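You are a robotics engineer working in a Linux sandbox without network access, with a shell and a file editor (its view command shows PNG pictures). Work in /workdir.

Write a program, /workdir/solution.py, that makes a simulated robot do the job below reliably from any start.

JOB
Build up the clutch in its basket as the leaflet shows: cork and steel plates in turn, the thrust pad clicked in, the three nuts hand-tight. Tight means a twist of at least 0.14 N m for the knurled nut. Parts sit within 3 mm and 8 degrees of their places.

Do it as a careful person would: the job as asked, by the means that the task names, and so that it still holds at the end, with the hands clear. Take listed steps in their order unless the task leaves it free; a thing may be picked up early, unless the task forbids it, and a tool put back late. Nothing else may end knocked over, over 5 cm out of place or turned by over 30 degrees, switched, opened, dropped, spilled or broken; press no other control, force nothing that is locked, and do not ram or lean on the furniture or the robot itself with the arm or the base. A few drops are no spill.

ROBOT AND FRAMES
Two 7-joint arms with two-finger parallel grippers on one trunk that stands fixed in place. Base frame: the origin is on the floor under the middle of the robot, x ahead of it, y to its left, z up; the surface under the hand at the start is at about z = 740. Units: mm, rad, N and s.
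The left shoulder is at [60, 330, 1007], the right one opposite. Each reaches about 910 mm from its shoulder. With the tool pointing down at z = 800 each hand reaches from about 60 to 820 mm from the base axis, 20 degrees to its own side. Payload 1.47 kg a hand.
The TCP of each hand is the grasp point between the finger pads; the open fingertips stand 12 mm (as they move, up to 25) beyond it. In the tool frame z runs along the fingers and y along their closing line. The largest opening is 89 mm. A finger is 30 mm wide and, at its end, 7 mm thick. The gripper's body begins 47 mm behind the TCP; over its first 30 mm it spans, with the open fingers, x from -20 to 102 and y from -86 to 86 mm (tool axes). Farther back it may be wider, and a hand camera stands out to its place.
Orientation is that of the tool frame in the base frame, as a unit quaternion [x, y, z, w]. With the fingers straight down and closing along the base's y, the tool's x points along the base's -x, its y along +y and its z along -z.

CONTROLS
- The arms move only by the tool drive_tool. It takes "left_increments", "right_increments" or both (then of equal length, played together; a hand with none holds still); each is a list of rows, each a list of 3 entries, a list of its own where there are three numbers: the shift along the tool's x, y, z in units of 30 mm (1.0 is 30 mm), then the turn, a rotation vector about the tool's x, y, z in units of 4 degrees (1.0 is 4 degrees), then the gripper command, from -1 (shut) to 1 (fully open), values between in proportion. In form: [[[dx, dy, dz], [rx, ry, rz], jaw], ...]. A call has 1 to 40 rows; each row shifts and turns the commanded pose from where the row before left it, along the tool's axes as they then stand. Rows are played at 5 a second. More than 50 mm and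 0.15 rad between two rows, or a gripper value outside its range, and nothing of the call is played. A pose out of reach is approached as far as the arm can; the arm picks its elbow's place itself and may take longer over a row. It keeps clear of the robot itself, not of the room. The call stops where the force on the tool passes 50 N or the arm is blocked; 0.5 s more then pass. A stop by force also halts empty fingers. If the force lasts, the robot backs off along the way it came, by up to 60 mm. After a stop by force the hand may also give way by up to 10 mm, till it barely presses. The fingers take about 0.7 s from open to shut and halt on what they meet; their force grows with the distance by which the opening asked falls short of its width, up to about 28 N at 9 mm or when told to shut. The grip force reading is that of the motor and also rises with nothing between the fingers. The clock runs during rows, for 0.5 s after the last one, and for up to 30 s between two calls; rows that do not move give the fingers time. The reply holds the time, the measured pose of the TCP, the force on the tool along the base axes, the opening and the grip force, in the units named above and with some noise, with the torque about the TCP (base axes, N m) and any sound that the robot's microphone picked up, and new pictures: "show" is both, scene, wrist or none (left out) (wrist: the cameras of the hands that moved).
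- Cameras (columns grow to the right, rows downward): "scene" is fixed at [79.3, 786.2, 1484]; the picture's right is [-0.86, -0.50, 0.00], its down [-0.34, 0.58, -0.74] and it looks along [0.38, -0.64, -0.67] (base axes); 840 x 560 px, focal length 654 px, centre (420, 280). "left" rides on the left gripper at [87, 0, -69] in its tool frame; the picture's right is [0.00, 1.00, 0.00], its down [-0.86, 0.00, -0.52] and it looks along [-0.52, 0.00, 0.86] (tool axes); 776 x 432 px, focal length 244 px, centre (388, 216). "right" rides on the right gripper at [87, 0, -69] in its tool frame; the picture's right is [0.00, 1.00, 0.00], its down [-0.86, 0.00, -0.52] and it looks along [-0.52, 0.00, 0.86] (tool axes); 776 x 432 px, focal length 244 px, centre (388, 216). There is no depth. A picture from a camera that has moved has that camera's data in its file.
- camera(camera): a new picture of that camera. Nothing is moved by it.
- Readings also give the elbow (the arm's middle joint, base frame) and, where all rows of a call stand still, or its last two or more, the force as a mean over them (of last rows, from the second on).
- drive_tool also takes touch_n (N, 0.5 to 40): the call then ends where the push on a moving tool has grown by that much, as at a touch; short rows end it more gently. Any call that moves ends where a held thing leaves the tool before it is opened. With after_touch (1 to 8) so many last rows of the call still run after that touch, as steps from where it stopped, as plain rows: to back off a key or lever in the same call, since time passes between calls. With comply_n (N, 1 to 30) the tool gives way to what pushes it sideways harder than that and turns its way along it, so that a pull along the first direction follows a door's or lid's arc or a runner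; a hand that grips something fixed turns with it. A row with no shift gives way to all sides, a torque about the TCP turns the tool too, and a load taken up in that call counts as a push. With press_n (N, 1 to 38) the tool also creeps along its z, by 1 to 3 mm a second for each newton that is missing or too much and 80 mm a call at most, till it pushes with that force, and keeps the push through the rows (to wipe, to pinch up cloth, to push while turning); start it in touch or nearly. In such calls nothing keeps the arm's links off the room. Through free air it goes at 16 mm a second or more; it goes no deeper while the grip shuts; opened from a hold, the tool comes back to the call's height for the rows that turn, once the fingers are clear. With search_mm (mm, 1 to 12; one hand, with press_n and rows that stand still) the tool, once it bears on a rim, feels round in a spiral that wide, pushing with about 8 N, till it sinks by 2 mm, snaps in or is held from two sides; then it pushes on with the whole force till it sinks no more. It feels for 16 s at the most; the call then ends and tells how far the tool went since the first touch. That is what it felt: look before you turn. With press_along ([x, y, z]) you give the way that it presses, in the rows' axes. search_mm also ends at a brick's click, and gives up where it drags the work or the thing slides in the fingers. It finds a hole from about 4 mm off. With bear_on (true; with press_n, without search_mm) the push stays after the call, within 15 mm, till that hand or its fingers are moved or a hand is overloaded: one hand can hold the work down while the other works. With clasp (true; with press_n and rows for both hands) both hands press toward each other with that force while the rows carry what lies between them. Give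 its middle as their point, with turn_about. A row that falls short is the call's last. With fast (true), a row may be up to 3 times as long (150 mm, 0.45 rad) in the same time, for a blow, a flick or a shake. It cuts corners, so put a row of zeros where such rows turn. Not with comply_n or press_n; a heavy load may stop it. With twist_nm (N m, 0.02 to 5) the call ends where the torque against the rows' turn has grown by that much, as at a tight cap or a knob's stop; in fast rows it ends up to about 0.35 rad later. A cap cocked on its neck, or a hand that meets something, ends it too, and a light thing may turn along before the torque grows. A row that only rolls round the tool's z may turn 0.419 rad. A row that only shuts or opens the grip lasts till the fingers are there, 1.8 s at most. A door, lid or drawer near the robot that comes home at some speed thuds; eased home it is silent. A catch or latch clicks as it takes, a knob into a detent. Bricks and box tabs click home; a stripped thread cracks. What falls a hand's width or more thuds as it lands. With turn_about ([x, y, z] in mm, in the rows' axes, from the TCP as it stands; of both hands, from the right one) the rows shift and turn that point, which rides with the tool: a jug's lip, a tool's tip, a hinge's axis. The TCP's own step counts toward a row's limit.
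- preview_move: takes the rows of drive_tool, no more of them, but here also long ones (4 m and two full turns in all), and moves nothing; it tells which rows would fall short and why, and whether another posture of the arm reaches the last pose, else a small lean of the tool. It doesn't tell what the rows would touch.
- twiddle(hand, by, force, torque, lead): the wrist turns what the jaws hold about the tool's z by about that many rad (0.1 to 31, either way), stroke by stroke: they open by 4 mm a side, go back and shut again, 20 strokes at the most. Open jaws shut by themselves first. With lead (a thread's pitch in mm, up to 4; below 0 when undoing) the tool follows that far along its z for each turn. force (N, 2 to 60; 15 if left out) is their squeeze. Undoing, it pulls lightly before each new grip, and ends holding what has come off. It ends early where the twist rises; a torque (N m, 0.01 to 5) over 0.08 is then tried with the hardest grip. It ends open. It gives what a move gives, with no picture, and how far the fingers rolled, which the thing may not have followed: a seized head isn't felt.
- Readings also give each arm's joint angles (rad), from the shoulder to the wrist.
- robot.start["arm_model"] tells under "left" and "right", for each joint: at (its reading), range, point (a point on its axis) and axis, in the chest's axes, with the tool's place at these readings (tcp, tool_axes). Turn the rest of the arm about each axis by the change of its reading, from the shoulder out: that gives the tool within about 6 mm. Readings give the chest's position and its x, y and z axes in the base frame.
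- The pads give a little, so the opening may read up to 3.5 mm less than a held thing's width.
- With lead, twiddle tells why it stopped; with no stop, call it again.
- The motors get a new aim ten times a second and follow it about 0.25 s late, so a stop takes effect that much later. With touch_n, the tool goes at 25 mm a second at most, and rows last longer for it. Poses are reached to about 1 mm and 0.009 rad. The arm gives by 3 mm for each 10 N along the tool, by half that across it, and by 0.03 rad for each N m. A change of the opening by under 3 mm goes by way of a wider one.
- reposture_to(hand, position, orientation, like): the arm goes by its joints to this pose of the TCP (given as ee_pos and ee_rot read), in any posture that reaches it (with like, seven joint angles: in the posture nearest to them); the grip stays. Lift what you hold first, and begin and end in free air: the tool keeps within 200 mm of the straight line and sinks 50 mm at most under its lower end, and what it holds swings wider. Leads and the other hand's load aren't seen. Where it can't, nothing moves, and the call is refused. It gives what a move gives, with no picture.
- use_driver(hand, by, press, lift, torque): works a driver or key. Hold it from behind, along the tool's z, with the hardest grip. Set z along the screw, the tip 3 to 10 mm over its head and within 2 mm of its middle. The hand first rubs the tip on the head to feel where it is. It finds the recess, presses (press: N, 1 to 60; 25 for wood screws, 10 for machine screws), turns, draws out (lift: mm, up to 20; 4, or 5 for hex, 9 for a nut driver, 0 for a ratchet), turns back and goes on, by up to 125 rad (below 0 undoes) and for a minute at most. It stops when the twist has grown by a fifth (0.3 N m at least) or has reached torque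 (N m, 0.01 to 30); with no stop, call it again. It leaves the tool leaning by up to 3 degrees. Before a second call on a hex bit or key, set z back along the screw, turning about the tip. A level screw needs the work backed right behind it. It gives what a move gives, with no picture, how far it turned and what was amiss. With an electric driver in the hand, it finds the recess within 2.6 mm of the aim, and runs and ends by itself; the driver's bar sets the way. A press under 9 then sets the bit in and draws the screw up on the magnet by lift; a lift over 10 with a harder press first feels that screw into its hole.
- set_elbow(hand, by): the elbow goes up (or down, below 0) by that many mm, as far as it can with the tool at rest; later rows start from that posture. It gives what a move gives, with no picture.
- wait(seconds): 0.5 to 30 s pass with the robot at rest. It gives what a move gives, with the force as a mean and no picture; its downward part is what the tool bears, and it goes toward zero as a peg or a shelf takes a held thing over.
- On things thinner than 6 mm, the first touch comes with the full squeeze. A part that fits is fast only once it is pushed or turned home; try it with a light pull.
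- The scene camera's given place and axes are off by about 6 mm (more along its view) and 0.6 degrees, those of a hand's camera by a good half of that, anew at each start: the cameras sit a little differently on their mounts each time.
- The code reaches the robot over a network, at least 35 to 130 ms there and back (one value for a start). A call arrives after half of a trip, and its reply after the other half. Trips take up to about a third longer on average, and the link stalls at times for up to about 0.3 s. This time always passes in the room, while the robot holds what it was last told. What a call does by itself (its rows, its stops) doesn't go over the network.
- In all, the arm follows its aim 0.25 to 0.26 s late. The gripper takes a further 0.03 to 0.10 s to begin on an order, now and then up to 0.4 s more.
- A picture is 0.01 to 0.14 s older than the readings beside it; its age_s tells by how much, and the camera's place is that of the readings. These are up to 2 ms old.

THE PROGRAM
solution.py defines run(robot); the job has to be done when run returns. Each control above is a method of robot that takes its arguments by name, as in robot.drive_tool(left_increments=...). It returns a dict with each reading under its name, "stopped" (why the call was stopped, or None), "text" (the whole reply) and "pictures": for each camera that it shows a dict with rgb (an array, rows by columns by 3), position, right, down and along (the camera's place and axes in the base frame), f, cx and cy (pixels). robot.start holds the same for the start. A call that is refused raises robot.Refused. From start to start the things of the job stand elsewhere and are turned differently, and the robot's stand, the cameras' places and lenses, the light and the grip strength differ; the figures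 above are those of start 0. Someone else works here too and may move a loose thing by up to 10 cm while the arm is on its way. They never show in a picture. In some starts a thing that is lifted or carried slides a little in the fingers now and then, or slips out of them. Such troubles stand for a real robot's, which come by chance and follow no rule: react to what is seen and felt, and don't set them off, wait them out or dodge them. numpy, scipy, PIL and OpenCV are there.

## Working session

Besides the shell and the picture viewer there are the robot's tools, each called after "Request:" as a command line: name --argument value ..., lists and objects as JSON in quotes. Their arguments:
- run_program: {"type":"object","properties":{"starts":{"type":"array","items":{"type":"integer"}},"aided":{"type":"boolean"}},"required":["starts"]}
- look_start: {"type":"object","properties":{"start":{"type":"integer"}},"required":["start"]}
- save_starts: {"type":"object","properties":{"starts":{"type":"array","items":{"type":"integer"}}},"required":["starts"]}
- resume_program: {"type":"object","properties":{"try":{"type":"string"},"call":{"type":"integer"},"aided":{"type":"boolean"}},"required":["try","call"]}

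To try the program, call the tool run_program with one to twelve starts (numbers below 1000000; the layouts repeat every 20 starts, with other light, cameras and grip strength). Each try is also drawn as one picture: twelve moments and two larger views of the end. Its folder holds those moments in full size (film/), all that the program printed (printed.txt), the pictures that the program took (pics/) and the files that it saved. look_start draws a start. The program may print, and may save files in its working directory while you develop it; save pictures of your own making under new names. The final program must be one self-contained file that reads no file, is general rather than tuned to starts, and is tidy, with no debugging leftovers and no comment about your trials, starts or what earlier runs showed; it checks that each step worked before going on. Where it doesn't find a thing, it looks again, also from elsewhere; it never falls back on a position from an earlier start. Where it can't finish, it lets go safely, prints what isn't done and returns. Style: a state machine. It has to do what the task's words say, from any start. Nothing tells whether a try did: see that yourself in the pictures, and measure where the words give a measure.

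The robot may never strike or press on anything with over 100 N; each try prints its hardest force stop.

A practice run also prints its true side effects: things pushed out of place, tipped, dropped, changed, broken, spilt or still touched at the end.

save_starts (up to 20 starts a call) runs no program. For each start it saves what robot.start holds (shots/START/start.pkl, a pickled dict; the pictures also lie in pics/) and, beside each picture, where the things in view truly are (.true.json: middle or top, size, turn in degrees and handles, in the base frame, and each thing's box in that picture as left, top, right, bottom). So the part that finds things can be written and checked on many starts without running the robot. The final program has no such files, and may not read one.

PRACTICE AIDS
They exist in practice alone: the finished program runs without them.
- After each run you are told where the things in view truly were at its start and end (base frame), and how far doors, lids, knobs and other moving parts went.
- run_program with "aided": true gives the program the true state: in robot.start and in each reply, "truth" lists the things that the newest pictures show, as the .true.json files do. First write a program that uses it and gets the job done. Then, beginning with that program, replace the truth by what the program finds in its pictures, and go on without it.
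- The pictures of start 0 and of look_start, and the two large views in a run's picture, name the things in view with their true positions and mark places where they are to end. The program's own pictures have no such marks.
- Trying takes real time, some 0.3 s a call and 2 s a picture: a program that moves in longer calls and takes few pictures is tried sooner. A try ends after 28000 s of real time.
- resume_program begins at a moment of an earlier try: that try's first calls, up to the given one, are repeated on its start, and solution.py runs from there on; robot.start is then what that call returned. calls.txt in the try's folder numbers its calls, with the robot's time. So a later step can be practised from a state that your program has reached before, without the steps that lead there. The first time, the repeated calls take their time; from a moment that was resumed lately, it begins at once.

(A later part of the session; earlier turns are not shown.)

```bash
cd /workdir/dev; cat src/b_view.py src/c_spot.py src/d_fit.py
```

```text
# ---------------------------------------------------------------- pictures

WOOD, MAT, METAL, BRASS, RED, BLUE, CORK, HIDDEN = range(8)
TINTS = np.array([(0.10, -0.26), (-0.20, -0.10), (-0.05, 0.02), (0.17, -0.52),
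                  (0.60, -0.20), (-0.27, 0.22), (0.26, -0.27)], np.float32)  # log R/G, log B/G


class View:
    """A hand camera's picture together with the place it was taken from."""

    def __init__(self, picture, arm):
        self.picture, self.arm, self.opening = picture, arm, arm.width
        self.rgb, self.focal = picture["rgb"], picture["f"]
        self.middle = np.array([picture["cx"], picture["cy"]]) - 0.5
        given = np.array([picture[name] for name in ("right", "down", "along")], float).T
        self.given_axes = Rotation.from_matrix(given).as_matrix()
        self.tool_rot = self.given_axes @ spin(-90) @ turn([0, CAMERA_PITCH, 0])
        self.tool_pos = picture["position"] - self.tool_rot @ CAMERA_IN_TOOL
        self.remount(arm.mount)

    def remount(self, mount):
        """Corrects the camera's given place by a shift and a turn in its own axes."""
        self.place = self.picture["position"] + self.given_axes @ mount[:3]
        self.axes = self.given_axes @ turn(mount[3:])

    def project(self, points):
        local = (points - self.place) @ self.axes
        return local[..., :2] / np.maximum(local[..., 2:], 1.0) * self.focal + self.middle

    def sample(self, image, pixels, smooth=True, outside=0):
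        """The image's values at an array of pixel places."""
        grid = pixels.astype(np.float32).reshape(len(pixels), -1, 2)
        values = cv2.remap(image, grid, None, cv2.INTER_LINEAR if smooth else cv2.INTER_NEAREST,
                           borderMode=cv2.BORDER_CONSTANT, borderValue=(outside,) * 4)
        return values.reshape(pixels.shape[:-1] + image.shape[2:])

    def paint(self, image, points, value):
        """Fills the part of an image that the hull of the points takes up."""
        if ((points - self.place) @ self.axes[:, 2]).min() > 5:
            cv2.fillConvexPoly(image, cv2.convexHull(self.project(points).round().astype(np.int32)), value)

    @cached_property
    def covered(self):
        """Mask of the pixels that the gripper fills."""
        mask = np.zeros(self.rgb.shape[:2], np.uint8)
        mask[375:] = 1
        for points, side in itertools.product(finger_shape(self.opening), (1, -1)):
            self.paint(mask, (points * [1, side, 1]) @ self.tool_rot.T + self.tool_pos, 1)
        return cv2.dilate(mask, np.ones((5, 5), np.uint8))

    @cached_property
    def shades(self):
        """The picture, lightly smoothed, with its dark tones spread."""
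        return cv2.GaussianBlur(np.sqrt(self.rgb.astype(np.float32) * 255), (0, 0), 0.6)

    def tint(self):
        """Each pixel's colour without its brightness."""
        logs = np.log(cv2.GaussianBlur(self.rgb.astype(np.float32), (0, 0), 0.7) + 6)
        return logs[..., ::2] - logs[..., 1:2]

    @cached_property
    def colours(self):
        tint = self.tint()
        nearest = np.argmin([((tint - known) ** 2).sum(-1) for known in TINTS + self.arm.cast], axis=0)
        return np.where(self.covered, HIDDEN, nearest).astype(np.uint8)

    def colours_at(self, points):
        return self.sample(self.colours, self.project(points), smooth=False, outside=HIDDEN)

    def slant(self, points):
        """Tangent of the angle between the line of sight and the vertical."""
        sight = points - self.place
        return np.hypot(sight[..., 0], sight[..., 1]) / -sight[..., 2]


def colour_cast(views):
    """A camera's colour cast: the shift at which both the board's and the mat's tint are common."""
    tints = np.vstack([view.tint()[:260:2, ::2].reshape(-1, 2) for view in views])
    counts = cv2.GaussianBlur(np.histogram2d(*tints.T, 161, [(-0.805, 0.805)] * 2)[0], (0, 0), 2)
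    wood, mat = (counts[i - 20:i + 21, j - 20:j + 21] for i, j in np.rint(TINTS[[WOOD, MAT]] * 100 + 80).astype(int))
    return (np.array(np.unravel_index(np.argmax(wood * mat), wood.shape), np.float32) - 20) / 100


def level_grid(low, high, z, gap):
    """Points on a level, as an image whose rows run along x and columns along y."""
    xs, ys = np.meshgrid(np.arange(low[0], high[0], gap), np.arange(low[1], high[1], gap), indexing="ij")
    return np.stack([xs, ys, np.full_like(xs, z)], -1)


# ---------------------------------------------------------------- the parts, and spotting them

# colour and band (inner and outer radius) as seen from above; height, and usual level over the table
Kind = namedtuple("Kind", "name colour inner outer height level")
BASKET = Kind("basket", METAL, 0, 55, 64, 55)
WASHER = Kind("thrust washer", BRASS, 12.5, 21, 4, 22)
HUB = Kind("hub", METAL, 0, 49, 58, 18)
CORK_PLATE = Kind("cork plate", CORK, 35.5, 49, 3, 22)
STEEL_PLATE = Kind("steel plate", METAL, 35, 49, 2, 21)
PRESSURE_PLATE = Kind("pressure plate", METAL, 0, 49, 18, 20)
PAD = Kind("thrust pad", BRASS, 0, 8, 15, 15)
SPRING = Kind("spring", RED, 0, 7, 20, 15)
NUT = Kind("nut", METAL, 0, 9.5, 11, 13)
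SMALL = (PAD, SPRING, NUT)
KINDS = (BASKET, WASHER, HUB, CORK_PLATE, STEEL_PLATE, PRESSURE_PLATE) + SMALL


def band_mean(image, seen, inner, outer):
    """Mean of the image over a band round each pixel, and the share of the band that is seen."""
    span = np.arange(-math.ceil(outer), math.ceil(outer) + 1)
    radius = np.hypot(*np.meshgrid(span, span))
    band = ((radius >= inner) & (radius <= outer)).astype(np.float32)
    share, total = (cv2.filter2D(i.astype(np.float32), -1, band / band.sum(), borderType=cv2.BORDER_CONSTANT)
                    for i in (seen, image * seen))
    return total / np.maximum(share, 0.05), share


def spot(view, kind, table):
    """Places in one view that look like this kind of part, as (score, point) pairs."""
    gap = 1.0 if kind.outer < 15 else 2.0
    reach = min(300.0, 1.4 * (view.place[2] - table) + kind.outer)
    grid = level_grid(view.place - reach, view.place + reach, table + kind.level, gap)
    colours = view.colours_at(grid)
    seen, match = colours != HIDDEN, colours == kind.colour

    def mean(image, inner, outer):
        return band_mean(image, seen, inner / gap, outer / gap)

    score, share = mean(match, kind.inner + 2 if kind.inner else 0, kind.outer - 2)
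    if kind is BASKET:
        score = score * np.minimum(mean(colours == BLUE, 52, 80)[0] / 0.1, 1)
    else:
        around = mean(match, kind.outer + 6, kind.outer + 12)[0]
        score -= np.maximum(around, mean(match, 0, kind.inner - 5)[0]) if kind.inner else around
    if kind in (HUB, PRESSURE_PLATE):
        bright = np.log(view.sample(view.shades[..., 1], view.project(grid)) + 1)
        rough = mean(np.abs(bright - cv2.blur(bright, (5, 5))), 28, 38)[0]
        score *= np.clip(0.5 + (rough - 0.02) * (50 if kind is HUB else -50), 0.4, 1)
        score -= 3 * mean(colours == BLUE, 50, 75)[0]
    score[(share < 0.8) | (view.slant(grid) > 1.15)] = 0
    width = int(kind.outer / gap) * 2 + 1
    peaks = (score > 0.3) & (score >= cv2.dilate(score, np.ones((width, width), np.uint8)))
    return list(zip(score[peaks], grid[peaks]))


def gather(views, kind, table):
    """The likely places of this kind of part over several views, the best first."""
    found = [(score / (1 + 0.3 * view.slant(point) ** 2), point)
             for view in views for score, point in spot(view, kind, table)]
    places = []
    for score, point in sorted(found, key=lambda pair: -pair[0]):
        if all(apart(point, other) > 1.2 * kind.outer + 7 for _, other in places):
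            places.append((score, point))
    return places


# ---------------------------------------------------------------- measuring by edges


class Pose(namedtuple("Pose", "pos rot")):
    """The middle of a part's underside, and its axes."""

    @property
    def yaw(self):
        return bearing(self.rot[:, 0])

    @property
    def axis(self):
        return self.rot[:, 2]

    @property
    def tilt(self):
        return math.degrees(math.acos(np.clip(self.rot[2, 2], -1, 1)))

    def point(self, local):
        return local @ self.rot.T + self.pos

    def moved(self, change):
        """Shifted by the first three entries, spun by the fourth, tipped by the last two."""
        change = np.r_[change, np.zeros(6 - len(change))]
        return Pose(self.pos + change[:3], self.rot @ turn(change[[4, 5, 3]]))

    def within(self, pos, rot):
        """This pose in the given frame."""
        return Pose(rot.T @ (self.pos - pos), rot.T @ self.rot)

    def beyond(self, pos, rot):
        """This pose, given in that frame, in the base frame."""
        return Pose(rot @ self.pos + pos, rot @ self.rot)


# An edge model has a row per sample: the point, the edge's direction, the height of the wall
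# that falls away to its right (below 0: to its left), and the radius of a post whose outline it is.


def arc(radius, z, wall, start=0, end=360, centre=(0, 0), gap=2.0):
    count = max(2, round(math.radians(end - start) * radius / gap))
    angles = np.radians(start + (end - start) * (np.arange(count) + 0.5) / count)
    return np.array([(centre[0] + radius * c, centre[1] + radius * s, z, -s, c, 0, wall, 0)
                     for c, s in zip(np.cos(angles), np.sin(angles))])


def line(start, end, wall, bulge=0, gap=0.7):
    way = np.subtract(end, start)
    count = max(2, round(np.linalg.norm(way) / gap))
    return np.array([(*(start + way * (i + 0.5) / count), *unit(way), wall, bulge) for i in range(count)])


def flanks(inner, outer, half_width, z, wall):
    """The two sides of a tab that points along x; with a wall below 0, of a slot."""
    return np.vstack([line((inner, side * half_width, z), (outer, side * half_width, z), -side * wall)
                      for side in (1, -1)])


def post(x, radius, low, high):
    return np.vstack([line((x, 0, low), (x, 0, high), 0, side * radius, 1.5) for side in (1, -1)])


def repeat(count, *pieces, first=0):
    rows = np.vstack(pieces)
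    turns = [spin(first + 360 * i / count).T for i in range(count)]
    return np.vstack([np.c_[rows[:, :3] @ t, rows[:, 3:6] @ t, rows[:, 6:]] for t in turns])


def edge_points(view, model, pose):
    """Where a model's edges lie in the base frame, as seen from this view."""
    points, ways = pose.point(model[:, :3]), model[:, 3:6] @ pose.rot.T
    if model[:, 7].any():
        points = points + model[:, 7:] * unit(np.cross(ways, view.place - points))
    return points, ways


def edge_pixels(view, model, pose):
    """A model's edge pixels, their normals, and which of them show as one clean edge."""
    points, ways = edge_points(view, model, pose)
    pixels = view.project(points)
    along = unit(view.project(points + 0.1 * ways) - pixels)
    normals = np.c_[along[:, 1], -along[:, 0]]
    facing = (np.cross(ways, pose.axis) * (view.place - points)).sum(1) * model[:, 6] > 0
    foot = view.project(points - np.abs(model[:, 6:7]) * pose.axis)
    wall = np.abs(((foot - pixels) * normals).sum(1)) * facing
    free = view.sample(view.covered, pixels, smooth=False, outside=1) == 0
    return pixels, normals, free & ((wall < 0.7) | (wall > 4))


def find_edges(view, image, pixels, normals, reach):
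    """The strongest edge within reach along each normal: how far off it is, and how strong."""
    steps = np.arange(-reach - 0.75, reach + 0.76, 0.25)
    profile = view.sample(image, pixels[:, None] + normals[:, None] * steps[:, None])
    slope = np.linalg.norm((profile[:, 4:] - profile[:, :-4]).reshape(len(pixels), len(steps) - 4, -1), axis=2)
    before, here, after = slope[:, :-2], slope[:, 1:-1], slope[:, 2:]
    steps = steps[3:-3]
    peaks = here * (here >= before) * (here >= after)
    best = np.arange(len(pixels)), np.argmax(peaks * np.exp(-(steps / (1.2 * reach)) ** 2), axis=1)
    bend = np.minimum(before[best] - 2 * here[best] + after[best], -1e-6)
    return steps[best[1]] + 0.125 * np.clip((before[best] - after[best]) / bend, -2, 2), peaks[best]


def fit(views, model, pose, reaches, tipping=False, images=None, calibrate=False):
    """Moves a model onto the pictures' edges. Gives the pose and the share of edges that agree."""
    count, share = 6 if tipping else 4, 0.0
    for reach in reaches:
        marks, tried = [], 0
        for view, image in zip(views, images or [view.shades for view in views]):
            pixels, normals, clean = edge_pixels(view, model, pose)
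            offsets, strength = find_edges(view, image, pixels, normals, reach)
            good = clean & (strength > 4)
            marks.append((view, model[good], (pixels + normals * offsets[:, None])[good], normals[good]))
            tried += clean.sum()
        if sum(len(mark[1]) for mark in marks) < 20:
            return pose, 0.0

        def misses(change):
            moved, parts = pose.moved(change[:count]), [0.05 * change]
            for view, rows, pixels, normals in marks:
                if calibrate:
                    view.remount(view.arm.mount + change[count:])
                parts.append(((view.project(edge_points(view, rows, moved)[0]) - pixels) * normals).sum(1))
            return np.concatenate(parts)

        best = least_squares(misses, np.zeros(count + 6 * calibrate), loss="soft_l1",
                             f_scale=0.15 * reach, xtol=1e-3, ftol=1e-4)
        share = (np.abs(misses(best.x)[len(best.x):]) < 0.7).sum() / tried
        pose = pose.moved(best.x[:count])
        if calibrate:
            views[0].arm.mount = views[0].arm.mount + best.x[count:]
    return pose, share


def edge_score(views, model, pose):
    """How well a model's edges show in the pictures at this pose, from 0 to 1."""
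    scores = []
    for view in views:
        pixels, normals, clean = edge_pixels(view, model, pose)
        sides = view.sample(view.shades, pixels[:, None] + normals[:, None] * np.array([[1.0], [-1.0]]))
        contrast = np.linalg.norm(sides[:, 0] - sides[:, 1], axis=1)[clean]
        scores.append(contrast / (contrast + 20))
    scores = np.concatenate(scores)
    return scores.mean() if len(scores) else 0.0


def scan(views, model, pose, changes):
    """The best of several poses near a given one."""
    return max((pose.moved(change) for change in changes), key=lambda p: edge_score(views, model, p))


def spins(start, end, step=1.5):
    return [(0, 0, 0, angle) for angle in np.arange(start, end, step)]
```

```bash
cd /workdir/dev; cat src/d_models.py src/e_room.py
```

```text
STUD_RING = 21.0
RIM = repeat(6, arc(54.85, 64.4, 30, 12, 48), arc(52.5, 64.4, -30, 12, 48), flanks(52.2, 54.4, 9.8, 64.4, -30))
STUDS = repeat(3, arc(2.85, 57.6, 13, centre=(STUD_RING, 0), gap=1), post(STUD_RING, 4, 32, 44),
               post(STUD_RING, 3, 47, 56), first=60)
DRUM = np.vstack([arc(27.7, 24.9, -21), arc(30.3, 24.9, 3), arc(15.9, 12.7, 8),
                  repeat(6, arc(33.8, 22.4, 18, 11, 49), flanks(31, 33.5, 4.75, 22.4, -18)),
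                  repeat(3, arc(9.5, 12.7, -12, 25, 95, gap=1), flanks(10, 12, 2.5, 12.7, -12))])
BOSS = np.vstack([arc(8.4, 17.6, 10, gap=1), arc(3.2, 18, -8, gap=1)])
HOLES = repeat(3, arc(4.5, 7.6, -7, centre=(STUD_RING, 0), gap=1), first=60)

# per kind: the angle after which it repeats, its outline, and all its edges
Model = namedtuple("Model", "period outline edges")
MODELS = {
    BASKET: Model(60, np.vstack([arc(54.85, 64.4, 0, gap=4), arc(52.5, 64.4, 0, gap=4)]),
                  np.vstack([RIM, arc(8, 56, 10, gap=1)])),
    WASHER: Model(360, np.vstack([arc(21, 2.5, 0), arc(12.5, 2.5, 0)]),
                  np.vstack([arc(21, 4, 4, gap=1), arc(12.5, 4, -4, gap=1)])),
    HUB: Model(120, arc(49, 2.5, 0), np.vstack([arc(48.7, 3.5, 3.5), DRUM, STUDS])),
    CORK_PLATE: Model(60, np.vstack([arc(49, 2, 0), arc(35.5, 2, 0)]), np.vstack([
        arc(35.5, 3.8, -3), repeat(6, arc(49, 3.8, 3, 11, 49), line((55, -6, 3.8), (55, 6, 3.8), 3),
                                   flanks(50, 54.3, 7, 3.8, 3))])),
    STEEL_PLATE: Model(60, np.vstack([arc(49, 1, 0), arc(35, 1, 0)]), np.vstack([
        arc(49, 2, 2), repeat(6, arc(34.95, 2, -2, 9, 51), flanks(32.2, 34.3, 4, 2, 2),
                              line((31.8, -3.3, 2), (31.8, 3.3, 2), -2, gap=1.5))])),
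    PRESSURE_PLATE: Model(120, arc(49, 6.5, 0), np.vstack([arc(49, 8, 8), HOLES, BOSS])),
}


def outline_images(views, kind):
    own = [kind.colour] + [METAL] * (kind is CORK_PLATE)
    return [cv2.GaussianBlur(100 * np.isin(view.colours, own).astype(np.float32), (0, 0), 1) for view in views]


def find_turn(views, edges, pose, period):
    """The pose spun so that the edges that are not round fall into place."""
    across = np.abs((unit(edges[:, :2]) * edges[:, 3:5]).sum(1)) > 0.3
    return scan(views, edges[across], pose, spins(0, period)) if across.any() else pose


def measure_large(views, kind, guess):
    """The pose of a large part that lies near the guess, and the share of its edges that agree."""
    model, pose = MODELS[kind], Pose(guess, np.eye(3))
    if kind is BASKET:
        for span, step in ((26, 2), (2, 1)):
            shifts = np.arange(-span, span + 1, step)
            pose = scan(views, model.outline, pose, itertools.product(shifts, shifts))
    else:
        pose, _ = fit(views, model.outline, pose, (14, 7, 4), True, outline_images(views, kind))
    pose = find_turn(views, model.edges, pose, model.period)
    pose, share = fit(views, model.edges, pose, (3, 2, 1.5), tipping=kind is not BASKET)
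    if pose.tilt < 80 / kind.outer:
        pose, share = fit(views, model.edges, Pose(pose.pos, spin(pose.yaw)), (1.5,))
    return pose, share


def measure_held(view, kind, guess):
    """The pose of a large part in the fingers, where it may have slid; and the share of its edges that agree."""
    model = MODELS[kind]
    loose, _ = fit([view], model.outline, guess, (14, 7, 4), tipping=True)
    starts = (guess, scan([view], model.edges, loose, spins(-15, 15.1)))
    fits = [fit([view], model.edges, start, (4, 2, 1.5), tipping=True) for start in starts]
    return fits[1] if fits[1][1] > fits[0][1] + 0.05 else fits[0]


def key_contrast(views, basket):
    """Above 0 where the shaft's three dark keys lie along the basket's x, below 0 for 60 degrees on."""
    key = block((10.3, 11.3), (-0.7, 0.7), (40, 47), 1)
    light = [np.mean([np.log(view.sample(view.shades, view.project(basket.point(key @ spin(angle).T))) + 1)
                      for view in views for angle in range(first, 360, 120)]) for first in (0, 60)]
    return light[1] - light[0]


# ---------------------------------------------------------------- measuring small parts by their outline

# the circles (radius, height) whose hull is the part
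HULLS = {SPRING: [(7, 0.5), (7, 19.5)], NUT: [(9.5, 0.3), (9.5, 10.7)], PAD: [(2.8, 0), (8, 6.3), (8, 14.5)]}
NUT_FACE = np.vstack([arc(9.2, 11, 0, gap=1.5), arc(3, 11, 0, gap=0.5)])


def extent(kind, axes, ways):
    """How far a small part reaches from its middle, for each of its axes and each way."""
    along = axes @ ways.T
    across = np.sqrt(np.maximum(1 - along ** 2, 0))
    return np.max([radius * across + (z - kind.height / 2) * along for radius, z in HULLS[kind]], axis=0)


def grazing_planes(view, kind, middle, axis):
    """Normals of the planes through the camera that touch the part's blob, or None."""
    centre = view.project(middle)
    scale = view.focal / ((middle - view.place) @ view.axes[:, 2])
    angles = np.radians(np.arange(0, 360, 12))
    ring = np.c_[np.cos(angles), np.sin(angles), np.zeros_like(angles)]
    if axis is None:
        bounds = centre + 17 * scale * ring[:, :2]
    else:
        frame = axis_frame(axis)
        bounds = np.vstack([view.project(middle + (ring * (radius + 2) + UP * (z - kind.height / 2) * 1.25) @ frame.T)
                            for radius, z in HULLS[kind]])
    window = cv2.fillConvexPoly(np.zeros_like(view.colours), cv2.convexHull(bounds.round().astype(np.int32)), 1)
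    blob = (view.colours == kind.colour).astype(np.uint8)
    disc = cv2.getStructuringElement(cv2.MORPH_ELLIPSE, (5, 5))
    blob = cv2.morphologyEx(cv2.morphologyEx(blob, cv2.MORPH_CLOSE, disc) & window, cv2.MORPH_OPEN, disc)
    count, labels, stats, _ = cv2.connectedComponentsWithStats(blob)
    if count < 2 or stats[1:, 4].max() < 70 * scale ** 2:
        return None
    pixels = np.argwhere(labels == 1 + np.argmax(stats[1:, 4]))[:, ::-1]
    outermost = pixels[np.argmax(pixels @ ring[:, :2].T, axis=0)]
    beyond = outermost + 2.5 * ring[:, :2]
    true_edge = ~np.isin(view.sample(view.colours, beyond, smooth=False, outside=HIDDEN), (kind.colour, HIDDEN))
    offsets = ((outermost - view.middle) * ring[:, :2]).sum(1) + 0.3
    return unit(np.c_[ring[:, :2], -offsets / view.focal] @ view.axes.T)[true_edge]


def axis_frame(axis):
    """Axes whose z is the given one, reached from upright by the shortest turn."""
    hinge = np.cross(UP, axis)
    if np.linalg.norm(hinge) < 1e-6:
        return np.diag([1.0, np.sign(axis[2]), np.sign(axis[2])])
    return turn(unit(hinge) * math.degrees(math.acos(np.clip(axis[2], -1, 1))))


def sphere(step):
    return np.array([heading(angle) * math.sin(math.radians(tilt)) + UP * math.cos(math.radians(tilt))
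                     for tilt in range(0, 181, step)
                     for angle in np.linspace(0, 360, 1 + int(360 / step * math.sin(math.radians(tilt))), False)])


def fit_outline(views, kind, guess, floors, axes=sphere(5)):
    """The middle and the axis that best explain a small part's blobs, and how far off they are in mm."""
    middle, axis, cost = guess, None, math.inf
    plain = (np.abs(axes[:, 2]) > 0.999) | (np.abs(axes[:, 2]) < 0.001)
    for narrow in (False, False, True):
        planes = [(view, grazing_planes(view, kind, middle, axis if narrow else None)) for view in views]
        planes = [(view, normals) for view, normals in planes if normals is not None and len(normals) > 8]
        if len(planes) < min(2, len(views)):
            return guess, None, math.inf
        normals = np.vstack([normals for _, normals in planes])
        offsets = np.concatenate([normals @ (view.place - middle) for view, normals in planes])
        slope = np.c_[normals, np.ones(len(normals))]
        wanted = offsets - extent(kind, axes, normals)
        weights = np.ones_like(wanted)
        for _ in range(5):
            normal = np.einsum("an,ni,nj->aij", weights, slope, slope, optimize=True) + np.diag([0.01] * 3 + [10])
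            shifts = np.linalg.solve(normal, ((weights * wanted) @ slope)[..., None])[..., 0]
            misses = shifts @ slope.T - wanted
            weights = 1 / (1 + (misses / 0.5) ** 2)
        costs = np.minimum(np.abs(misses), 1.5).mean(1)
        lowest = middle[2] + shifts[:, 2:3] - extent(kind, axes, -UP[None])
        aloft = np.clip(np.abs(lowest - floors - 1).min(1) - 1.5, 0, 3)
        best = np.argmin(costs + 0.1 * aloft - 0.1 * plain)
        middle, axis, cost = middle + shifts[best, :3], axes[best], costs[best]
    return middle, axis, cost


def measure_small(views, kind, guess, floors):
    """The pose of a small part that rests near the guess, most likely on one of the floors; or None."""
    middle, axis, cost = fit_outline(views, kind, guess, floors)
    if kind is NUT and axis is not None:  # its wall mirrors the floor, so an upright nut is known by its face
        pose, share = fit(views, NUT_FACE, Pose(at_height(middle, middle[2] - 10), np.eye(3)), (6, 3, 2))
        if share > 0.68:
            middle, axis, cost = pose.pos + UP * kind.height / 2, UP, 0.0
    if cost > 0.75:
        return None
    if kind is not PAD and axis[2] < 0:
        axis = -axis
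    drops = middle[2] - extent(kind, axis[None], -UP[None])[0, 0] - floors
    drop = min(drops, key=abs)
    return Pose(middle - UP * drop * (abs(drop) < 3.5) - axis * kind.height / 2, axis_frame(axis))

# ---------------------------------------------------------------- keeping clear

BOARD_HEIGHT = 12.0
Post = namedtuple("Post", "centre radius top")


def block(xs, ys, zs, gap=10.0):
    """Points that fill a box."""
    lines = [np.linspace(a, b, math.ceil(abs(b - a) / gap) + 1) for a, b in (xs, ys, zs)]
    return np.stack(np.meshgrid(*lines), -1).reshape(-1, 3)


def finger_shape(opening):
    """Points on one finger and its linkage, in the tool frame."""
    half, tip = opening / 2, tip_length(opening)
    return [block((-15, 15), (half, half + 6.5), (tip - 17, tip), 4.3),
            block((-10, 10), (half, half + 13), (tip - 33, tip - 17), 7),
            block((-15, 15), (half, half + 28), (tip - 55, tip - 33), 15),
            block((-15, 15), (half, half + 42), (-60, -47), 15)]


def both_sides(points):
    return np.vstack([points, points * [1, -1, 1]])


BODY = np.vstack([block((-20, 20), (-50, 50), (-77, -47), 20),
                  block((62, 104), (-24, 24), (-95, -47), 16),
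                  block((-42, 42), (-55, 55), (-260, -77), 45)])


def hand_shape(opening):
    return np.vstack([both_sides(np.vstack(finger_shape(opening))), BODY])


def gap_to(posts, points):
    """The least room between points and upright cylinders."""
    return min((np.maximum(np.hypot(*(points[:, :2] - centre[:2]).T) - radius, points[:, 2] - top).min()
                for centre, radius, top in posts), default=math.inf)


def opened(mask, size):
    """A mask without the pieces that are narrower than size."""
    return cv2.morphologyEx(mask.astype(np.uint8), cv2.MORPH_OPEN, np.ones((size, size), np.uint8))


class Part:
    """A part and the place where it was last seen."""

    def __init__(self, kind, pos):
        self.kind, self.pos = kind, pos

    def post(self):
        if self.kind in SMALL:
            return Post(self.pos, 12, self.pos[2] + 22)
        return Post(self.pos, self.kind.outer + 5, self.pos[2] + self.kind.height + 2)


class Room:
    """What the arms must keep clear of: table, board, parts, the leaflet behind and the wall on the right."""

    def __init__(self, wall):
        self.table, self.wall = 740.0, wall
        self.board, self.board_size = Pose(np.zeros(3), np.eye(3)), np.zeros(2)
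        self.ys, self.backs = [0.0], [2000.0]
        self.parts, self.fixed, self.failures = [], [], []

    @property
    def board_top(self):
        return self.table + BOARD_HEIGHT

    def find_wall(self, views):
        """The wall stands where the mat ends on the right."""
        grid = level_grid((200, -800), (800, 0), self.table, 4)
        colours = np.array([view.colours_at(grid) for view in views])
        mat = opened((colours == MAT).any(0) & ~(colours == METAL).any(0), 5)
        self.wall = min(self.wall, np.percentile(np.where(mat, grid[..., 1], 0).min(1), 20))

    def chart(self, views):
        """Finds the board's outline and the line behind it where the free mat ends."""
        grid = level_grid((120, -600), (1000, 740), self.board_top, 2)
        colours = np.array([view.colours_at(grid) for view in views])
        wood = opened((colours == WOOD).any(0) & ~(colours == MAT).any(0), 7)
        count, labels, stats, _ = cv2.connectedComponentsWithStats(wood)
        if count < 2 or stats[1:, 4].max() < 10000:
            raise Trouble("the board is not in sight")
        outline = grid[labels == 1 + np.argmax(stats[1:, 4])][:, :2].astype(np.float32)
        centre, _, angle = cv2.minAreaRect(outline)
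        self.board = Pose(at_height(centre, self.board_top), spin(wrap(angle, 90)))
        self.board_size = np.abs((outline - centre) @ self.board.rot[:2, :2]).max(0)
        grid[..., 2] = self.table
        colours = np.array([view.colours_at(grid) for view in views])
        behind = (grid - self.board.pos) @ self.board.rot[:, 0] > self.board_size[0] + 6
        taken = opened(behind & (colours != HIDDEN).any(0) & ~(colours == MAT).any(0), 19)
        self.ys = grid[0, :, 1]
        self.backs = minimum_filter1d(np.where(taken, grid[..., 0], 2000.0).min(0), 9)

    def off_board(self, points):
        """How far points lie outside the board's outline; below 0 within it."""
        return (np.abs((points - self.board.pos) @ self.board.rot)[..., :2] - self.board_size).max(-1)

    def ground(self, points):
        return np.where(self.off_board(points) < 0, self.board_top, self.table)

    def back(self, points):
        return np.interp(points[..., 1], self.ys, self.backs)

    def off_leaflet(self, points):
        return (0.87 * (self.back(points) - points[:, 0]) + 0.47 * (points[:, 2] - self.table)).min()

    def doubt(self, part):
        """How often a part of this kind could not be taken from this place."""
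        return sum(other.kind is part.kind and apart(other.pos, part.pos) < 15 for other in self.failures)

    def posts(self, but=None):
        return self.fixed + [part.post() for part in self.parts if part is not but]

    def clearance(self, points):
        """The least room between these points and anything known, low fixtures on the board included."""
        return min(points[:, 2].min() - self.board_top - 12, points[:, 1].min() - self.wall - 10,
                   self.off_leaflet(points), gap_to(self.posts(), points))

    def route(self, arm, pos, rot):
        """The lowest clear way to a pose: a rise, a swing by the joints and a descent."""
        shape = arm.shape()
        if arm.chain.reach(pos, rot) is None:
            return None
        for level in self.table + np.array([0, 90, 120, 150, 180, 220, 260]):
            start, end = at_height(arm.aim, max(arm.aim[2], level)), at_height(pos, max(pos[2], level))
            first = arm.joints if start[2] == arm.aim[2] else arm.chain.solve(start, arm.aim_rot, arm.joints[4:6])
            last = arm.chain.reach(end, rot)
            if first is None or last is None:
                continue
            path, limit = np.linspace(first, last, 25), min(self.wall + 8, arm.chain.rightmost(first) - 3)
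            if (all(self.clearance(shape @ r.T + p) >= 8 for p, r, _, _ in map(arm.chain.forward, path))
                    and min(map(arm.chain.rightmost, path)) > limit):
                return start, end, last
        return None

    def travel(self, arm, pos, rot):
        """Takes the hand to a pose; tells whether there was a way."""
        route = self.route(arm, pos, rot)
        if route is None:
            return False
        start, end, joints = route
        if start[2] > arm.aim[2] and not arm.move(start):
            raise Trouble("the %s arm was stopped while rising" % arm.side)
        if not arm.reposture(end, rot, joints):
            return False
        if arm.stopped or (end[2] > pos[2] and not arm.move(pos)):
            raise Trouble("the %s arm was stopped on its way" % arm.side)
        return True

    def park(self, arm):
        for x in (280, 330, 420):
            pos = np.array([x, max(400 * arm.sign, self.wall + 175), 1000.0])
            rot = tool_down(bearing(pos - arm.chain.shoulder) + 20 * arm.sign)
            if apart(arm.aim, pos) < 1 or self.travel(arm, pos, rot):
                return
        raise Trouble("the %s arm cannot get out of the way" % arm.side)

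    def sight(self, arm, target, side, distance, slant=0.36, tip=0):
        """A view of the target, or None; side is the hand's turn from the arm's direction."""
        azimuth = bearing(target - arm.chain.shoulder)
        choices = itertools.product((0, 15, -15, 30, -30), (0, 20, -20, 40, -40), (0, 25, 50, 80))
        for lean, shift, further in sorted(choices, key=lambda c: 3 * abs(c[0]) + abs(c[1]) + c[2]):
            rot = turn(heading(azimuth - 90) * lean) @ tool_down(azimuth + arm.sign * side + shift, tip)
            pos = target - rot @ (CAMERA_IN_TOOL + (distance + further) * np.array([-slant, 0, 1]))
            if self.clearance(arm.shape() @ rot.T + pos) >= 10 and self.travel(arm, pos, rot):
                return arm.look()
        return None

    def circle(self, arm, target, distance, slant=0.36, sides=(60, 180, 300)):
        """Views of the target from several sides, beginning with the side that the wrist is nearest to."""
        now = arm.sign * (bearing(-arm.rot[:, 0]) - bearing(arm.pos - arm.chain.shoulder)) % 360
        views = [self.sight(arm, target, side, distance, slant) for side in (sides if now < 180 else sides[::-1])]
        return [view for view in views if view]


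# ---------------------------------------------------------------- looking over the table


def sweep(room, arm, ys, stops):
    """Views from above along several lines across the board."""
    views, rear = [], room.board.pos[0] + room.board_size[0] - 10
    for count, y in enumerate(ys):
        for x in np.linspace(270, rear, stops)[::(-1) ** count]:
            way = np.array([x, y, 0]) - at_height(arm.chain.shoulder, 0)
            pos = at_height(arm.chain.shoulder + unit(way) * np.clip(np.linalg.norm(way), 235, 670), room.table + 185)
            if room.travel(arm, pos, tool_down(arm.sign * max(0, arm.sign * bearing(way) + 14))):
                views.append(arm.look())
    arm.cast = colour_cast(views) if views else arm.cast
    return views


def find_parts(room, views, wanted, least):
    """The likeliest places of the wanted kinds, of which none lies on another or on the leaflet."""
    found = [(score, Part(kind, point - UP * kind.height / 2))
             for kind in KINDS if kind in wanted for score, point in gather(views, kind, room.table)
             if score > least and point[0] < room.back(point) + 12]
    parts = []
    for _, part in sorted(found, key=lambda pair: (pair[1].kind in SMALL, 0.2 * room.doubt(pair[1]) - pair[0])):
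        more = sum(other.kind is part.kind for other in parts) < wanted.count(part.kind)
        if more and not any(overlap(part, other) for other in parts):
            parts.append(part)
    return parts


def overlap(part, other):
    distance = apart(part.pos, other.pos)
    if part.kind in SMALL and other.kind not in SMALL:
        return other.kind.inner - 14 < distance < other.kind.outer + 6
    return distance < 0.8 * min(part.kind.outer, other.kind.outer) + 3


def calibrate(room, arm, plate):
    """Finds how the hand's camera really sits, from many views of one steel plate."""
    views = [room.sight(arm, plate.pos, *stand) for stand in (
        (30, 140, 0.36, 0), (30, 150, 0.36, 28), (90, 230, 0.36, 0), (120, 150, 0.7, -28), (150, 130, 0.7, 0),
        (180, 160, 0.36, -28), (210, 230, 0.5, 0), (270, 140, 0.1, 0), (270, 150, 0.36, 28))]
    views, model = [view for view in views if view], MODELS[STEEL_PLATE]
    if len(views) < 6:
        return False
    pose, _ = fit(views, model.outline, Pose(plate.pos, np.eye(3)), (14, 8), images=outline_images(views, STEEL_PLATE))
    pose, _ = fit(views, model.outline, pose, (10, 6, 3), images=outline_images(views, STEEL_PLATE), calibrate=True)
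    pose = find_turn(views, model.edges, pose, model.period)
    pose, share = fit(views, model.edges, pose, (2.5, 1.5, 1.5), tipping=True, calibrate=True)
    if share < 0.7 or np.abs(arm.mount).max() > 14:
        arm.mount = np.zeros(6)
    return arm.mount.any()
```

```bash
cd /workdir/dev; ls; cat dbg.py d.py dm.sh mk.sh lg.sh xb.py; cat dv.py ed.py
```

```text
c1.py
cal0.npy
cal1.py
d.py
dbg.py
dm.sh
dv.py
ed.py
lg.sh
lint.py
m1.py
m2.py
m3.py
mk.sh
mont.py
mounts.pkl
s1.py
s2.py
s3.py
show.py
src
src_old
src_v1
t.py
t2.py
w1.py
w2.py
w3.py
w4.py
x1.py
x2.py
x3.py
x4.py
x5.py
x6.py
xb.py
xlib.py
xvis.py


# ======================= dev only =======================
import pickle, os
class Logged:
    def __init__(s,r): s.r=r; s.start=r.start; s.Refused=r.Refused; s.n=0; s.f=open('log.txt','w'); s.truth=None
    def note(s,*a):
        s.f.write('# '+' '.join(str(np.round(np.array(x,float),2).tolist()).replace(', ',',') if isinstance(x,(np.ndarray,float)) else str(x) for x in a)+'\n'); s.f.flush()
    def __getattr__(s,name):
        def call(**k):
            try: o=getattr(s.r,name)(**k)
            except s.Refused as e:
                s.f.write(f'REFUSED {name} {e}\n'); s.f.flush(); raise
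            s.n+=1; s.truth=o.get('truth')
            h='right' if ('right_increments' in k or 'right' in (k.get('hand'),k.get('camera'))) else 'left'
            kk={a:(len(b) if 'incr' in a else b) for a,b in k.items() if a not in('like','position','orientation')}
            line=f'{s.n} {name} {kk}'
            if h+'_ee_pos' in o and name!='camera':
                e=Rotation.from_matrix(Rotation.from_quat(o[h+'_ee_rot']).as_matrix()@TOOL_DOWN.T).as_euler('ZYX',degrees=True).round(1)+0
                line+=f" t{o['t']} p{o[h+'_ee_pos']} ypr{e.tolist()} f{o[h+'_wrist_force']} w{o[h+'_gripper_width']}"
                if h=='right': line+=f" el{o['right_elbow'][1]:.0f} j{np.round(o['right_joint angles'][:3],1).tolist()}"
            ex=[l for l in o['text'].split('\n') if l.strip() and not l.startswith(('left_','right_','chest','t:','left joints','right joints','hardest','stops so'))]
            ex=' | '.join(ex).replace("the force on the tool changed by as much as was asked; the commanded pose now lies on the row's line, as far along as the tool got",'TOUCH')
            s.f.write(line.replace("'",'').replace('_increments','').replace('drive_tool','drv').replace(', ',',')+(' | '+ex if name!='camera' and ex else '')+'\n'); s.f.flush()
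            return o
        return call
def keep(view,name,truth=None):
    pickle.dump(dict(view.picture,tp=view.tool_pos,tR=view.tool_rot,w=view.opening,side=view.arm.side,mount=view.arm.mount,cast=view.arm.cast,truth=truth),open(name+'.pkl','wb'))
_look=Arm.look
def look(self):
    v=_look(self); v.n=self.robot.n; keep(v,f'v{v.n:04d}',self.robot.truth); return v
Arm.look=look

import time, functools, traceback
STOP=%STOP%; RESUME=%RESUME%
def _wrap(owner,name,show):
    g=owner if isinstance(owner,dict) else None
    f=g[name] if g else getattr(owner,name)
    @functools.wraps(f)
    def w(*a,**k):
        r=f(*a,**k); LOG.note(name,*show(r,a)); return r
    if g: g[name]=w
    else: setattr(owner,name,w)
def P(p): return 'None' if p is None else '%s yaw %.1f tilt %.1f'%(np.round(p.pos,1).tolist(),p.yaw,p.tilt)
_wrap(globals(),'measure_large',lambda r,a:(a[1].name,P(r[0]),r[1]))
_wrap(globals(),'measure_small',lambda r,a:(a[1].name,P(r)))
_wrap(globals(),'calibrate',lambda r,a:(r,a[1].mount))
_wrap(globals(),'find_parts',lambda r,a:([(p.kind.name[:4],int(p.pos[0]),int(p.pos[1])) for p in r],))
_wrap(Clutch,'nut_height',lambda r,a:(r,))
_wrap(Clutch,'follow',lambda r,a:(r,P(a[0].basket),P(a[0].hub)))
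_wrap(globals(),'measure_held',lambda r,a:(a[1].name,(r[0].pos-a[2].pos)@a[0].tool_rot,turn_of(r[0].rot@a[2].rot.T)@a[0].tool_rot,r[1]))
import re
_m=re.search(r'start(\d+)',os.getcwd()); START=int(_m[1]) if _m else -1
_so=Arm.set_opening
def _so2(self,opening,rows=1):
    _so(self,opening,rows)
    if opening==0: LOG.note('grasp-pic'); self.look()
Arm.set_opening=_so2
class Pk(pickle.Pickler):
    def persistent_id(s,o):
        if o is LOG: return 'robot'
        if isinstance(o,Kind): return 'K'+o.name
        if isinstance(o,View): return 'view'
        if isinstance(o,Pose): return ('pose',o.pos.tolist(),o.rot.tolist())
        if isinstance(o,Post): return ('post',o.centre.tolist(),float(o.radius),float(o.top))
        if isinstance(o,Grip): return ('grip',float(o.cost),o.pos.tolist(),o.rot.tolist(),o.width,bool(o.ready),bool(o.grounded))
        if isinstance(o,type) and o.__name__ in ('Job','Arm','Chain','Room','Clutch','Part'): return 'C'+o.__name__
class Up(pickle.Unpickler):
    def persistent_load(s,i):
        if i=='robot': return LOG
        if i=='view': return None
        if i[0]=='pose': return Pose(np.array(i[1]),np.array(i[2]))
        if i[0]=='post': return Post(np.array(i[1]),i[2],i[3])
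        if i[0]=='grip': return Grip(i[1],np.array(i[2]),np.array(i[3]),i[4],i[5],i[6])
        if i[0]=='K': return [k for k in KINDS if k.name==i[1:]][0]
        return globals()[i[1:]]
def _state(name):
    f=getattr(Job,name)
    @functools.wraps(f)
    def w(self,*a,**k):
        if name=='choose' and self.clutch.done>=STOP: return None
        extra=''
        if name=='grasp': g=self.grip; extra='cost %.1f ready %s grounded %s'%(g.cost,g.ready,g.grounded)
        LOG.note('==',name,'step',self.clutch.done,'call',LOG.n,extra)
        if name not in ('overview',):
            with open('st%04d_%s.pk'%(LOG.n,name),'wb') as fh: Pk(fh).dump(self)
        return f(self,*a,**k)
    setattr(Job,name,w)
for _n,_f in list(vars(Job).items()):
    if callable(_f) and _f.__code__.co_argcount==1 and not _n.startswith('_') and _n not in ('run','holding','check_hold','free_spots','rise'): _state(_n)
_print=print
def print(*a): _print(*a); LOG.note('!!',*a)
%EXTRA%
def run(robot):
    global LOG
    LOG=Logged(robot)
    if RESUME:
        old=Up(open(RESUME,'rb')).load(); job=Job(LOG)
        for k,v in vars(old).items(): setattr(job,k,v)
        LOG.n=int(RESUME.split('/st')[-1][:4]); job.overview=getattr(job,RESUME.split('/st')[-1][5:-3]); job.views=[]
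    else: job=Job(LOG)
    try: job.run()
    except Exception: LOG.note('!! CRASH',traceback.format_exc()); raise
#!/bin/bash
# dm.sh [stop step] [resume state file] [extra dev file]
cd /workdir/dev; python3 - "$@" <<'P'
import sys,glob
a=sys.argv[1:]+['']*3
R=repr(sorted(glob.glob('/workdir/runs/'+a[1]))[0]) if a[1] else 'None'
open('/tmp/d_now.py','w').write(open('d.py').read().replace('%STOP%',a[0] or '99').replace('%RESUME%',R).replace('%EXTRA%',open(a[2]).read() if a[2] else '')); print(R)
P
./mk.sh /tmp/d_now.py
#!/bin/bash
# mk.sh [extra dev file]: builds solution.py
cd /workdir/dev; if [ -z "$1" ]; then cat src/*.py > ../solution.py; else cat src/*.py dbg.py $1 > ../solution.py; fi; python3 -m py_compile ../solution.py
#!/bin/bash
# lg.sh run [from] [to]: compact log
awk -v a=${2:-0} -v b=${3:-99999} '/^[0-9]/{n=$1} n>=a&&n<=b' /workdir/runs/$1/log.txt | grep -v " camera {" | sed -E 's/reposture_to \{hand: (.)[a-z]*\}/rp \1/; s/drv \{(l|r)[a-z]*: /\1{/; s/ t[0-9.]+ p/ /; s/touch_n: /T/; s/ypr//; s/press_along: \[[^]]*\]//; s/turn_about: \[[^]]*\]//; s/ call [0-9]+//' | cut -c1-${W:-260}
if START==25:
    _carry=Job.carry; _fs=Job.free_spots; N={}
    def carry(self):
        k=self.part.kind
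        if k is STEEL_PLATE:
            N[k]=N.get(k,0)+1
            v=self.left.look(); measure_held(v,k,self.held.beyond(v.tool_pos,v.tool_rot))
            if N[k]<=3: return self.set_down
        return _carry(self)
    def free_spots(self):
        if self.part.kind is STEEL_PLATE and N.get(STEEL_PLATE,9)<=3: return [s.pos for s in self.stands if s.kind is HUB]
        return _fs(self)
    Job.carry=carry; Job.free_spots=free_spots
import sys,glob,pickle,types,importlib.util,os,time
import numpy as np, cv2
src=''.join(open(f).read() for f in sorted(glob.glob('/workdir/dev/src/*.py')))
open('/tmp/sol_src.py','w').write(src)
exec(compile(src,'/tmp/sol_src.py','exec'))
np.set_printoptions(suppress=True,linewidth=200,precision=2)
CAST={}
def load(f,mount=None,arms=None):
    p=pickle.load(open(f,'rb')); side=p.get('side','left')
    a=types.SimpleNamespace(pos=p['tp'],rot=p['tR'],width=p.get('w',88.9),side=side,cast=p.get('cast',np.zeros(2)),mount=np.array(p.get('mount',np.zeros(6)) if mount is None else mount,float))
    v=View(p,a); v.truth=p.get('truth'); v.name=os.path.basename(f)[:-4]; return v
def mont(ims,cols,f='/workdir/v/a.png'):
    H=max(i.shape[0] for i in ims); W=max(i.shape[1] for i in ims)
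    ims=[cv2.copyMakeBorder(i,0,H-i.shape[0]+2,0,W-i.shape[1]+2,0) for i in ims]
    while len(ims)%cols: ims.append(np.zeros_like(ims[0]))
    cv2.imwrite(f,np.vstack([np.hstack(ims[i:i+cols]) for i in range(0,len(ims),cols)]))
def bgr(v): return np.ascontiguousarray(v.rgb[:,:,::-1])
def label(im,t): cv2.putText(im,str(t),(3,12),0,0.42,(0,255,255),1); return im
def crop(v,c,half=60,sc=3,pts=None,text=None,gamma=1.0):
    u0=v.project(np.array(c,float)); M=np.array([[sc,0,half*sc-sc*u0[0]],[0,sc,half*sc-sc*u0[1]]])
    im=cv2.warpAffine(bgr(v),M,(int(2*half*sc),int(2*half*sc)),flags=cv2.INTER_CUBIC)
    if gamma!=1: im=(255*(im/255.)**gamma).astype(np.uint8)
    if pts is not None:
        for u in v.project(pts):
            q=(u-u0)*sc+half*sc; cv2.circle(im,(int(q[0]*16),int(q[1]*16)),8,(0,255,0),-1,cv2.LINE_AA,4)
    return label(im,v.name if text is None else text)

PAL=np.array([(90,140,180),(70,110,50),(200,200,200),(0,220,255),(0,0,255),(255,80,0),(40,70,150),(0,0,0)],np.uint8)
def data(d): return pickle.load(open(d+'/index.pkl','rb'))
def views_of(d,name,k=0):
    idx,T=data(d); M=pickle.load(open('/workdir/dev/mounts.pkl','rb')); out=[]
    for a,t,ns in idx:
        if a==name and ns:
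            V=[load(f'{d}/v{n:04d}.pkl') for n in ns]
            for v in V: v.arm.mount=M[d,v.arm.side]; v.remount(v.arm.mount)
            out.append((t,V))
    return out
def truth_pose(t): return Pose(np.array([*t['centre'][:2],t['foot_top_z'][0]],float),spin(t['yaw']))
def offs(V,pose,parts,reach=2):
    for nm,m in parts.items():
        o=[];S=[]
        for v in V:
            u,n,c=edge_pixels(v,m,pose); off,st=find_edges(v,v.shades,u,n,reach); X,W=edge_points(v,m,pose)
            d=np.cross(W,UP) if not m[:,7].any() else np.sign(m[:,7:])*unit(np.cross(W,v.place-X))
            k=((v.project(X+d)-u)*n).sum(1); o+=list((off/k)[c&(st>4)]); S+=list(st[c])
        if o: print('  %s %.2f (iqr %.2f, n %d/%d, st %.0f)'%(nm,np.median(o),np.subtract(*np.percentile(o,[75,25])),len(o),len(S),np.median(S)),end='')
    print()
def over(v,model,pose,half=110,sc=2.3,c=None,**k):
    u,n,ok=edge_pixels(v,model,pose); return crop(v,pose.point(model[:,:3].mean(0)) if c is None else c,half,sc,edge_points(v,model,pose)[0][ok],**k)
class _Up(pickle.Unpickler):
    def persistent_load(s,i):
        if i=='robot' or i=='view': return None
        if i[0]=='pose': return Pose(np.array(i[1]),np.array(i[2]))
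        if i[0]=='post': return Post(np.array(i[1]),i[2],i[3])
        if i[0]=='grip': return Grip(i[1],np.array(i[2]),np.array(i[3]),i[4],i[5],i[6])
        if i[0]=='K': return [k for k in KINDS if k.name==i[1:]][0]
        return globals()[i[1:]]
def state(pat): return _Up(open(sorted(glob.glob('/workdir/runs/'+pat))[0],'rb')).load()
def vs(run,*ns): return [load(f'/workdir/runs/{run}/v{n:04d}.pkl') for n in ns]
def sub(f,a,b,n=1):
    f=f if '/' in f or f in('d.py','dbg.py') else 'src/'+f
    s=open(f).read(); assert s.count(a)>=1,(f,a); open(f,'w').write(s.replace(a,b) if n==0 else s.replace(a,b,n))
def between(f,a,b,new):
    """replace from a up to (not including) b"""
    f='src/'+f; s=open(f).read(); i=s.index(a); j=s.index(b,i+1); open(f,'w').write(s[:i]+new+s[j:])
```

```bash
cd /workdir/dev; grep -n "== carry step 14\|== screw_on\|== inspect step 1[4-6]" ../runs/021_start22/log.txt; n=$(grep -m1 "== lower step 14" ../runs/021_start22/log.txt | sed -E 's/.*call ([0-9]+).*/\1/'); W=420 ./lg.sh 021_start22 $n $((n+22))
```

```text
943:# == carry step 14 call 727 
954:# == screw_on step 14 call 734 
973:# == inspect step 14 call 752 
1016:# == screw_on step 15 call 782 
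1036:# == inspect step 15 call 801 
1085:# == screw_on step 16 call 837 
1105:# == inspect step 16 call 856 
# == lower step 14 
731 l{1} [551.1,191.0,895.1] [164.8,-0.1,0.0] f[0.1,-0.1,0.8] w18.2
732 l{3,T3.0} [551.1,190.6,880.9] [164.8,-0.2,0.0] f[-0.2,0.2,-0.4] w18.2
733 l{1} [551.1,190.6,881.3] [164.8,-0.1,0.0] f[-0.5,0.3,-0.4] w18.2
# == seat step 14 
734 l{2,T4} [551.2,191.1,873.2] [164.8,-0.1,0.1] f[-0.7,0.8,-0.3] w18.2 | stopped in row 2 (left hand): TOUCH
# == screw_on step 14 
735 twiddle {hand: left,by: 25,force: 15,torque: 0.2,lead: 1} [549.6,190.6,870.9] [4.6,-0.3,0.7] f[-0.4,0.4,-0.1] w28.7 | fingers rolled: 18.5 | strokes: 7
736 rp l [549.7,190.6,870.9] [4.6,-0.3,0.7] f[0.8,0.7,0.0] w28.7
737 l{1} [550.8,190.9,871.4] [4.6,-0.2,0.2] f[0.0,-0.1,0.5] w28.7
738 twiddle {hand: left,by: 25,force: 15,torque: 0.2,lead: 1} [550.4,190.7,867.2] [13.3,-0.3,0.8] f[0.4,0.5,-0.3] w28.7 | fingers rolled: 18.151 | strokes: 8 | stopped: it turns too hard, or the strokes slip, at about 0.17 N m
739 rp l [550.4,190.7,867.2] [13.3,-0.3,0.8] f[-0.6,-0.3,0.3] w28.7
740 l{1} [550.9,190.7,867.4] [13.2,-0.2,0.0] f[-0.7,0.2,-0.4] w28.7
741 l{1} [550.9,190.7,867.4] [13.2,-0.2,0.0] f[1.7,-0.2,-0.8] w28.7
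742 l{1} [550.9,190.6,867.4] [13.2,-0.2,0.0] f[0.1,0.0,0.4] w28.7
743 twiddle {hand: left,by: 25,force: 15,torque: 0.2,lead: 1} [550.9,191.5,867.4] [177.7,-0.2,0.0] f[0.2,-0.5,-0.2] w28.7 | fingers rolled: 0.209 | strokes: 2 | stopped: the twist at the wrist rose to the torque asked for
744 rp l [550.9,191.5,867.4] [177.7,-0.2,0.0] f[0.4,0.1,-0.1] w28.7
745 l{1} [551.3,191.3,868.3] [177.7,-0.2,0.0] f[-0.5,0.1,-0.8] w28.7
746 l{1} [550.1,190.3,867.2] [177.7,-0.3,0.0] f[0.8,1.2,-0.5] w28.7
747 l{1} [551.2,191.8,867.3] [177.7,-0.2,0.0] f[-0.1,-0.3,0.3] w28.7
748 twiddle {hand: left,by: 25,force: 15,torque: 0.2,lead: 1} [551.0,191.6,867.3] [169.6,-0.4,-0.1] f[0.3,-0.1,0.1] w28.7 | fingers rolled: 0.035 | strokes: 2 | stopped: the twist at the wrist rose to the torque asked for
749 rp l [551.0,191.5,867.3] [169.6,-0.4,-0.1] f[0.1,0.2,0.3] w28.7
750 l{3} [551.0,191.5,867.3] [169.6,-0.4,-0.1] f[0.7,-0.8,0.2] w25.8
751 l{2} [551.1,191.2,873.7] [169.6,-0.2,-0.1] f[0.1,0.2,0.1] w25.8
752 l{2} [550.6,191.1,889.0] [169.6,-0.4,-0.1] f[-0.3,0.1,0.0] w25.8
# == inspect step 14 
```

```bash
cd /workdir/dev; grep -h -i "snap\|pop" ../runs/021_start*/log.txt | sed -E 's/press_along: \[[^]]*\]//' | cut -c1-330 | head -30; ls ../runs | tail -30
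```

```text
529 reposture_to {hand: left} t767.3 p[552.4,79.5,851.3] ypr[-95.7,-1.5,-0.4] f[0.0,0.0,0.9] w15.9 | heard: snap
530 drv {left: 3} t768.8 p[552.3,80.3,850.8] ypr[-95.6,-1.3,-0.6] f[-1.5,2.8,1.1] w22.4 | heard: pop
538 drv {left: 7,touch_n: 3.0} t777.1 p[550.4,70.1,859.5] ypr[-95.7,0.0,0.0] f[0.5,0.2,0.4] w0.0 | heard: snap | stopped in row 7 (left hand): TOUCH
554 drv {left: 2,press_n: 25,,search_mm: 3} t777.9 p[551.7,180.3,851.0] ypr[84.7,2.0,0.6] f[-0.5,0.1,0.2] w16.2 | the left tool went since the first touch: [1.0, 0.0, -3.6] | heard: snap | stopped in row 2 (left hand): it sank and bears again, or is held from two sides; the commanded pose is now the measured one
884 drv {left: 7,touch_n: 3.0} t1253.5 p[551.9,171.1,859.6] ypr[-150.7,0.1,0.1] f[-0.7,0.3,0.1] w0.0 | heard: snap | stopped in row 7 (left hand): TOUCH
716 drv {left: 7,touch_n: 3.0} t948.9 p[499.0,70.6,859.8] ypr[-149.9,0.1,0.0] f[-0.3,0.2,1.1] w0.0 | heard: snap | stopped in row 7 (left hand): TOUCH
621 drv {left: 2,press_n: 25,,search_mm: 3} t825.5 p[642.2,165.6,851.6] ypr[-149.6,1.1,0.3] f[0.2,0.4,0.3] w15.5 | the left tool went since the first touch: [0.7, -0.2, -2.1] | heard: snap | stopped in row 2 (left hand): it sank and bears again, or is held from two sides; the commanded pose is now the measured one
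577 drv {left: 7,touch_n: 3.0} t794.0 p[449.3,120.8,859.7] ypr[-150.5,-0.1,-0.1] f[0.2,-0.2,0.9] w0.0 | heard: snap | stopped in row 7 (left hand): TOUCH
547 drv {left: 2,press_n: 25,,search_mm: 3} t755.9 p[458.5,84.9,851.5] ypr[-89.7,-0.3,-0.5] f[0.3,0.8,0.4] w16.2 | the left tool went since the first touch: [0.2, 0.3, -1.1] | heard: snap | stopped in row 2 (left hand): it sank and bears again, or is held from two sides; the commanded pose is now the measured one
651 drv {left: 2,press_n: 25,,search_mm: 3} t859.9 p[509.1,63.9,851.4] ypr[148.5,-0.7,-0.5] f[-0.6,-0.3,2.3] w15.9 | the left tool went since the first touch: [0.1, -0.5, -1.6] | heard: snap | stopped in row 2 (left hand): it sank and bears again, or is held from two sides; the commanded pose is now the measured one
015_start5
016_start5
017_start5
018_start5
019_start20
019_start21
019_start22
019_start24
019_start27
019_start28
019_start30
019_start31
019_start35
019_start36
019_start39
019_start5
020_start22
020_start5
021_start20
021_start21
021_start22
021_start24
021_start25
021_start27
021_start28
021_start30
021_start31
021_start35
021_start36
021_start39
```

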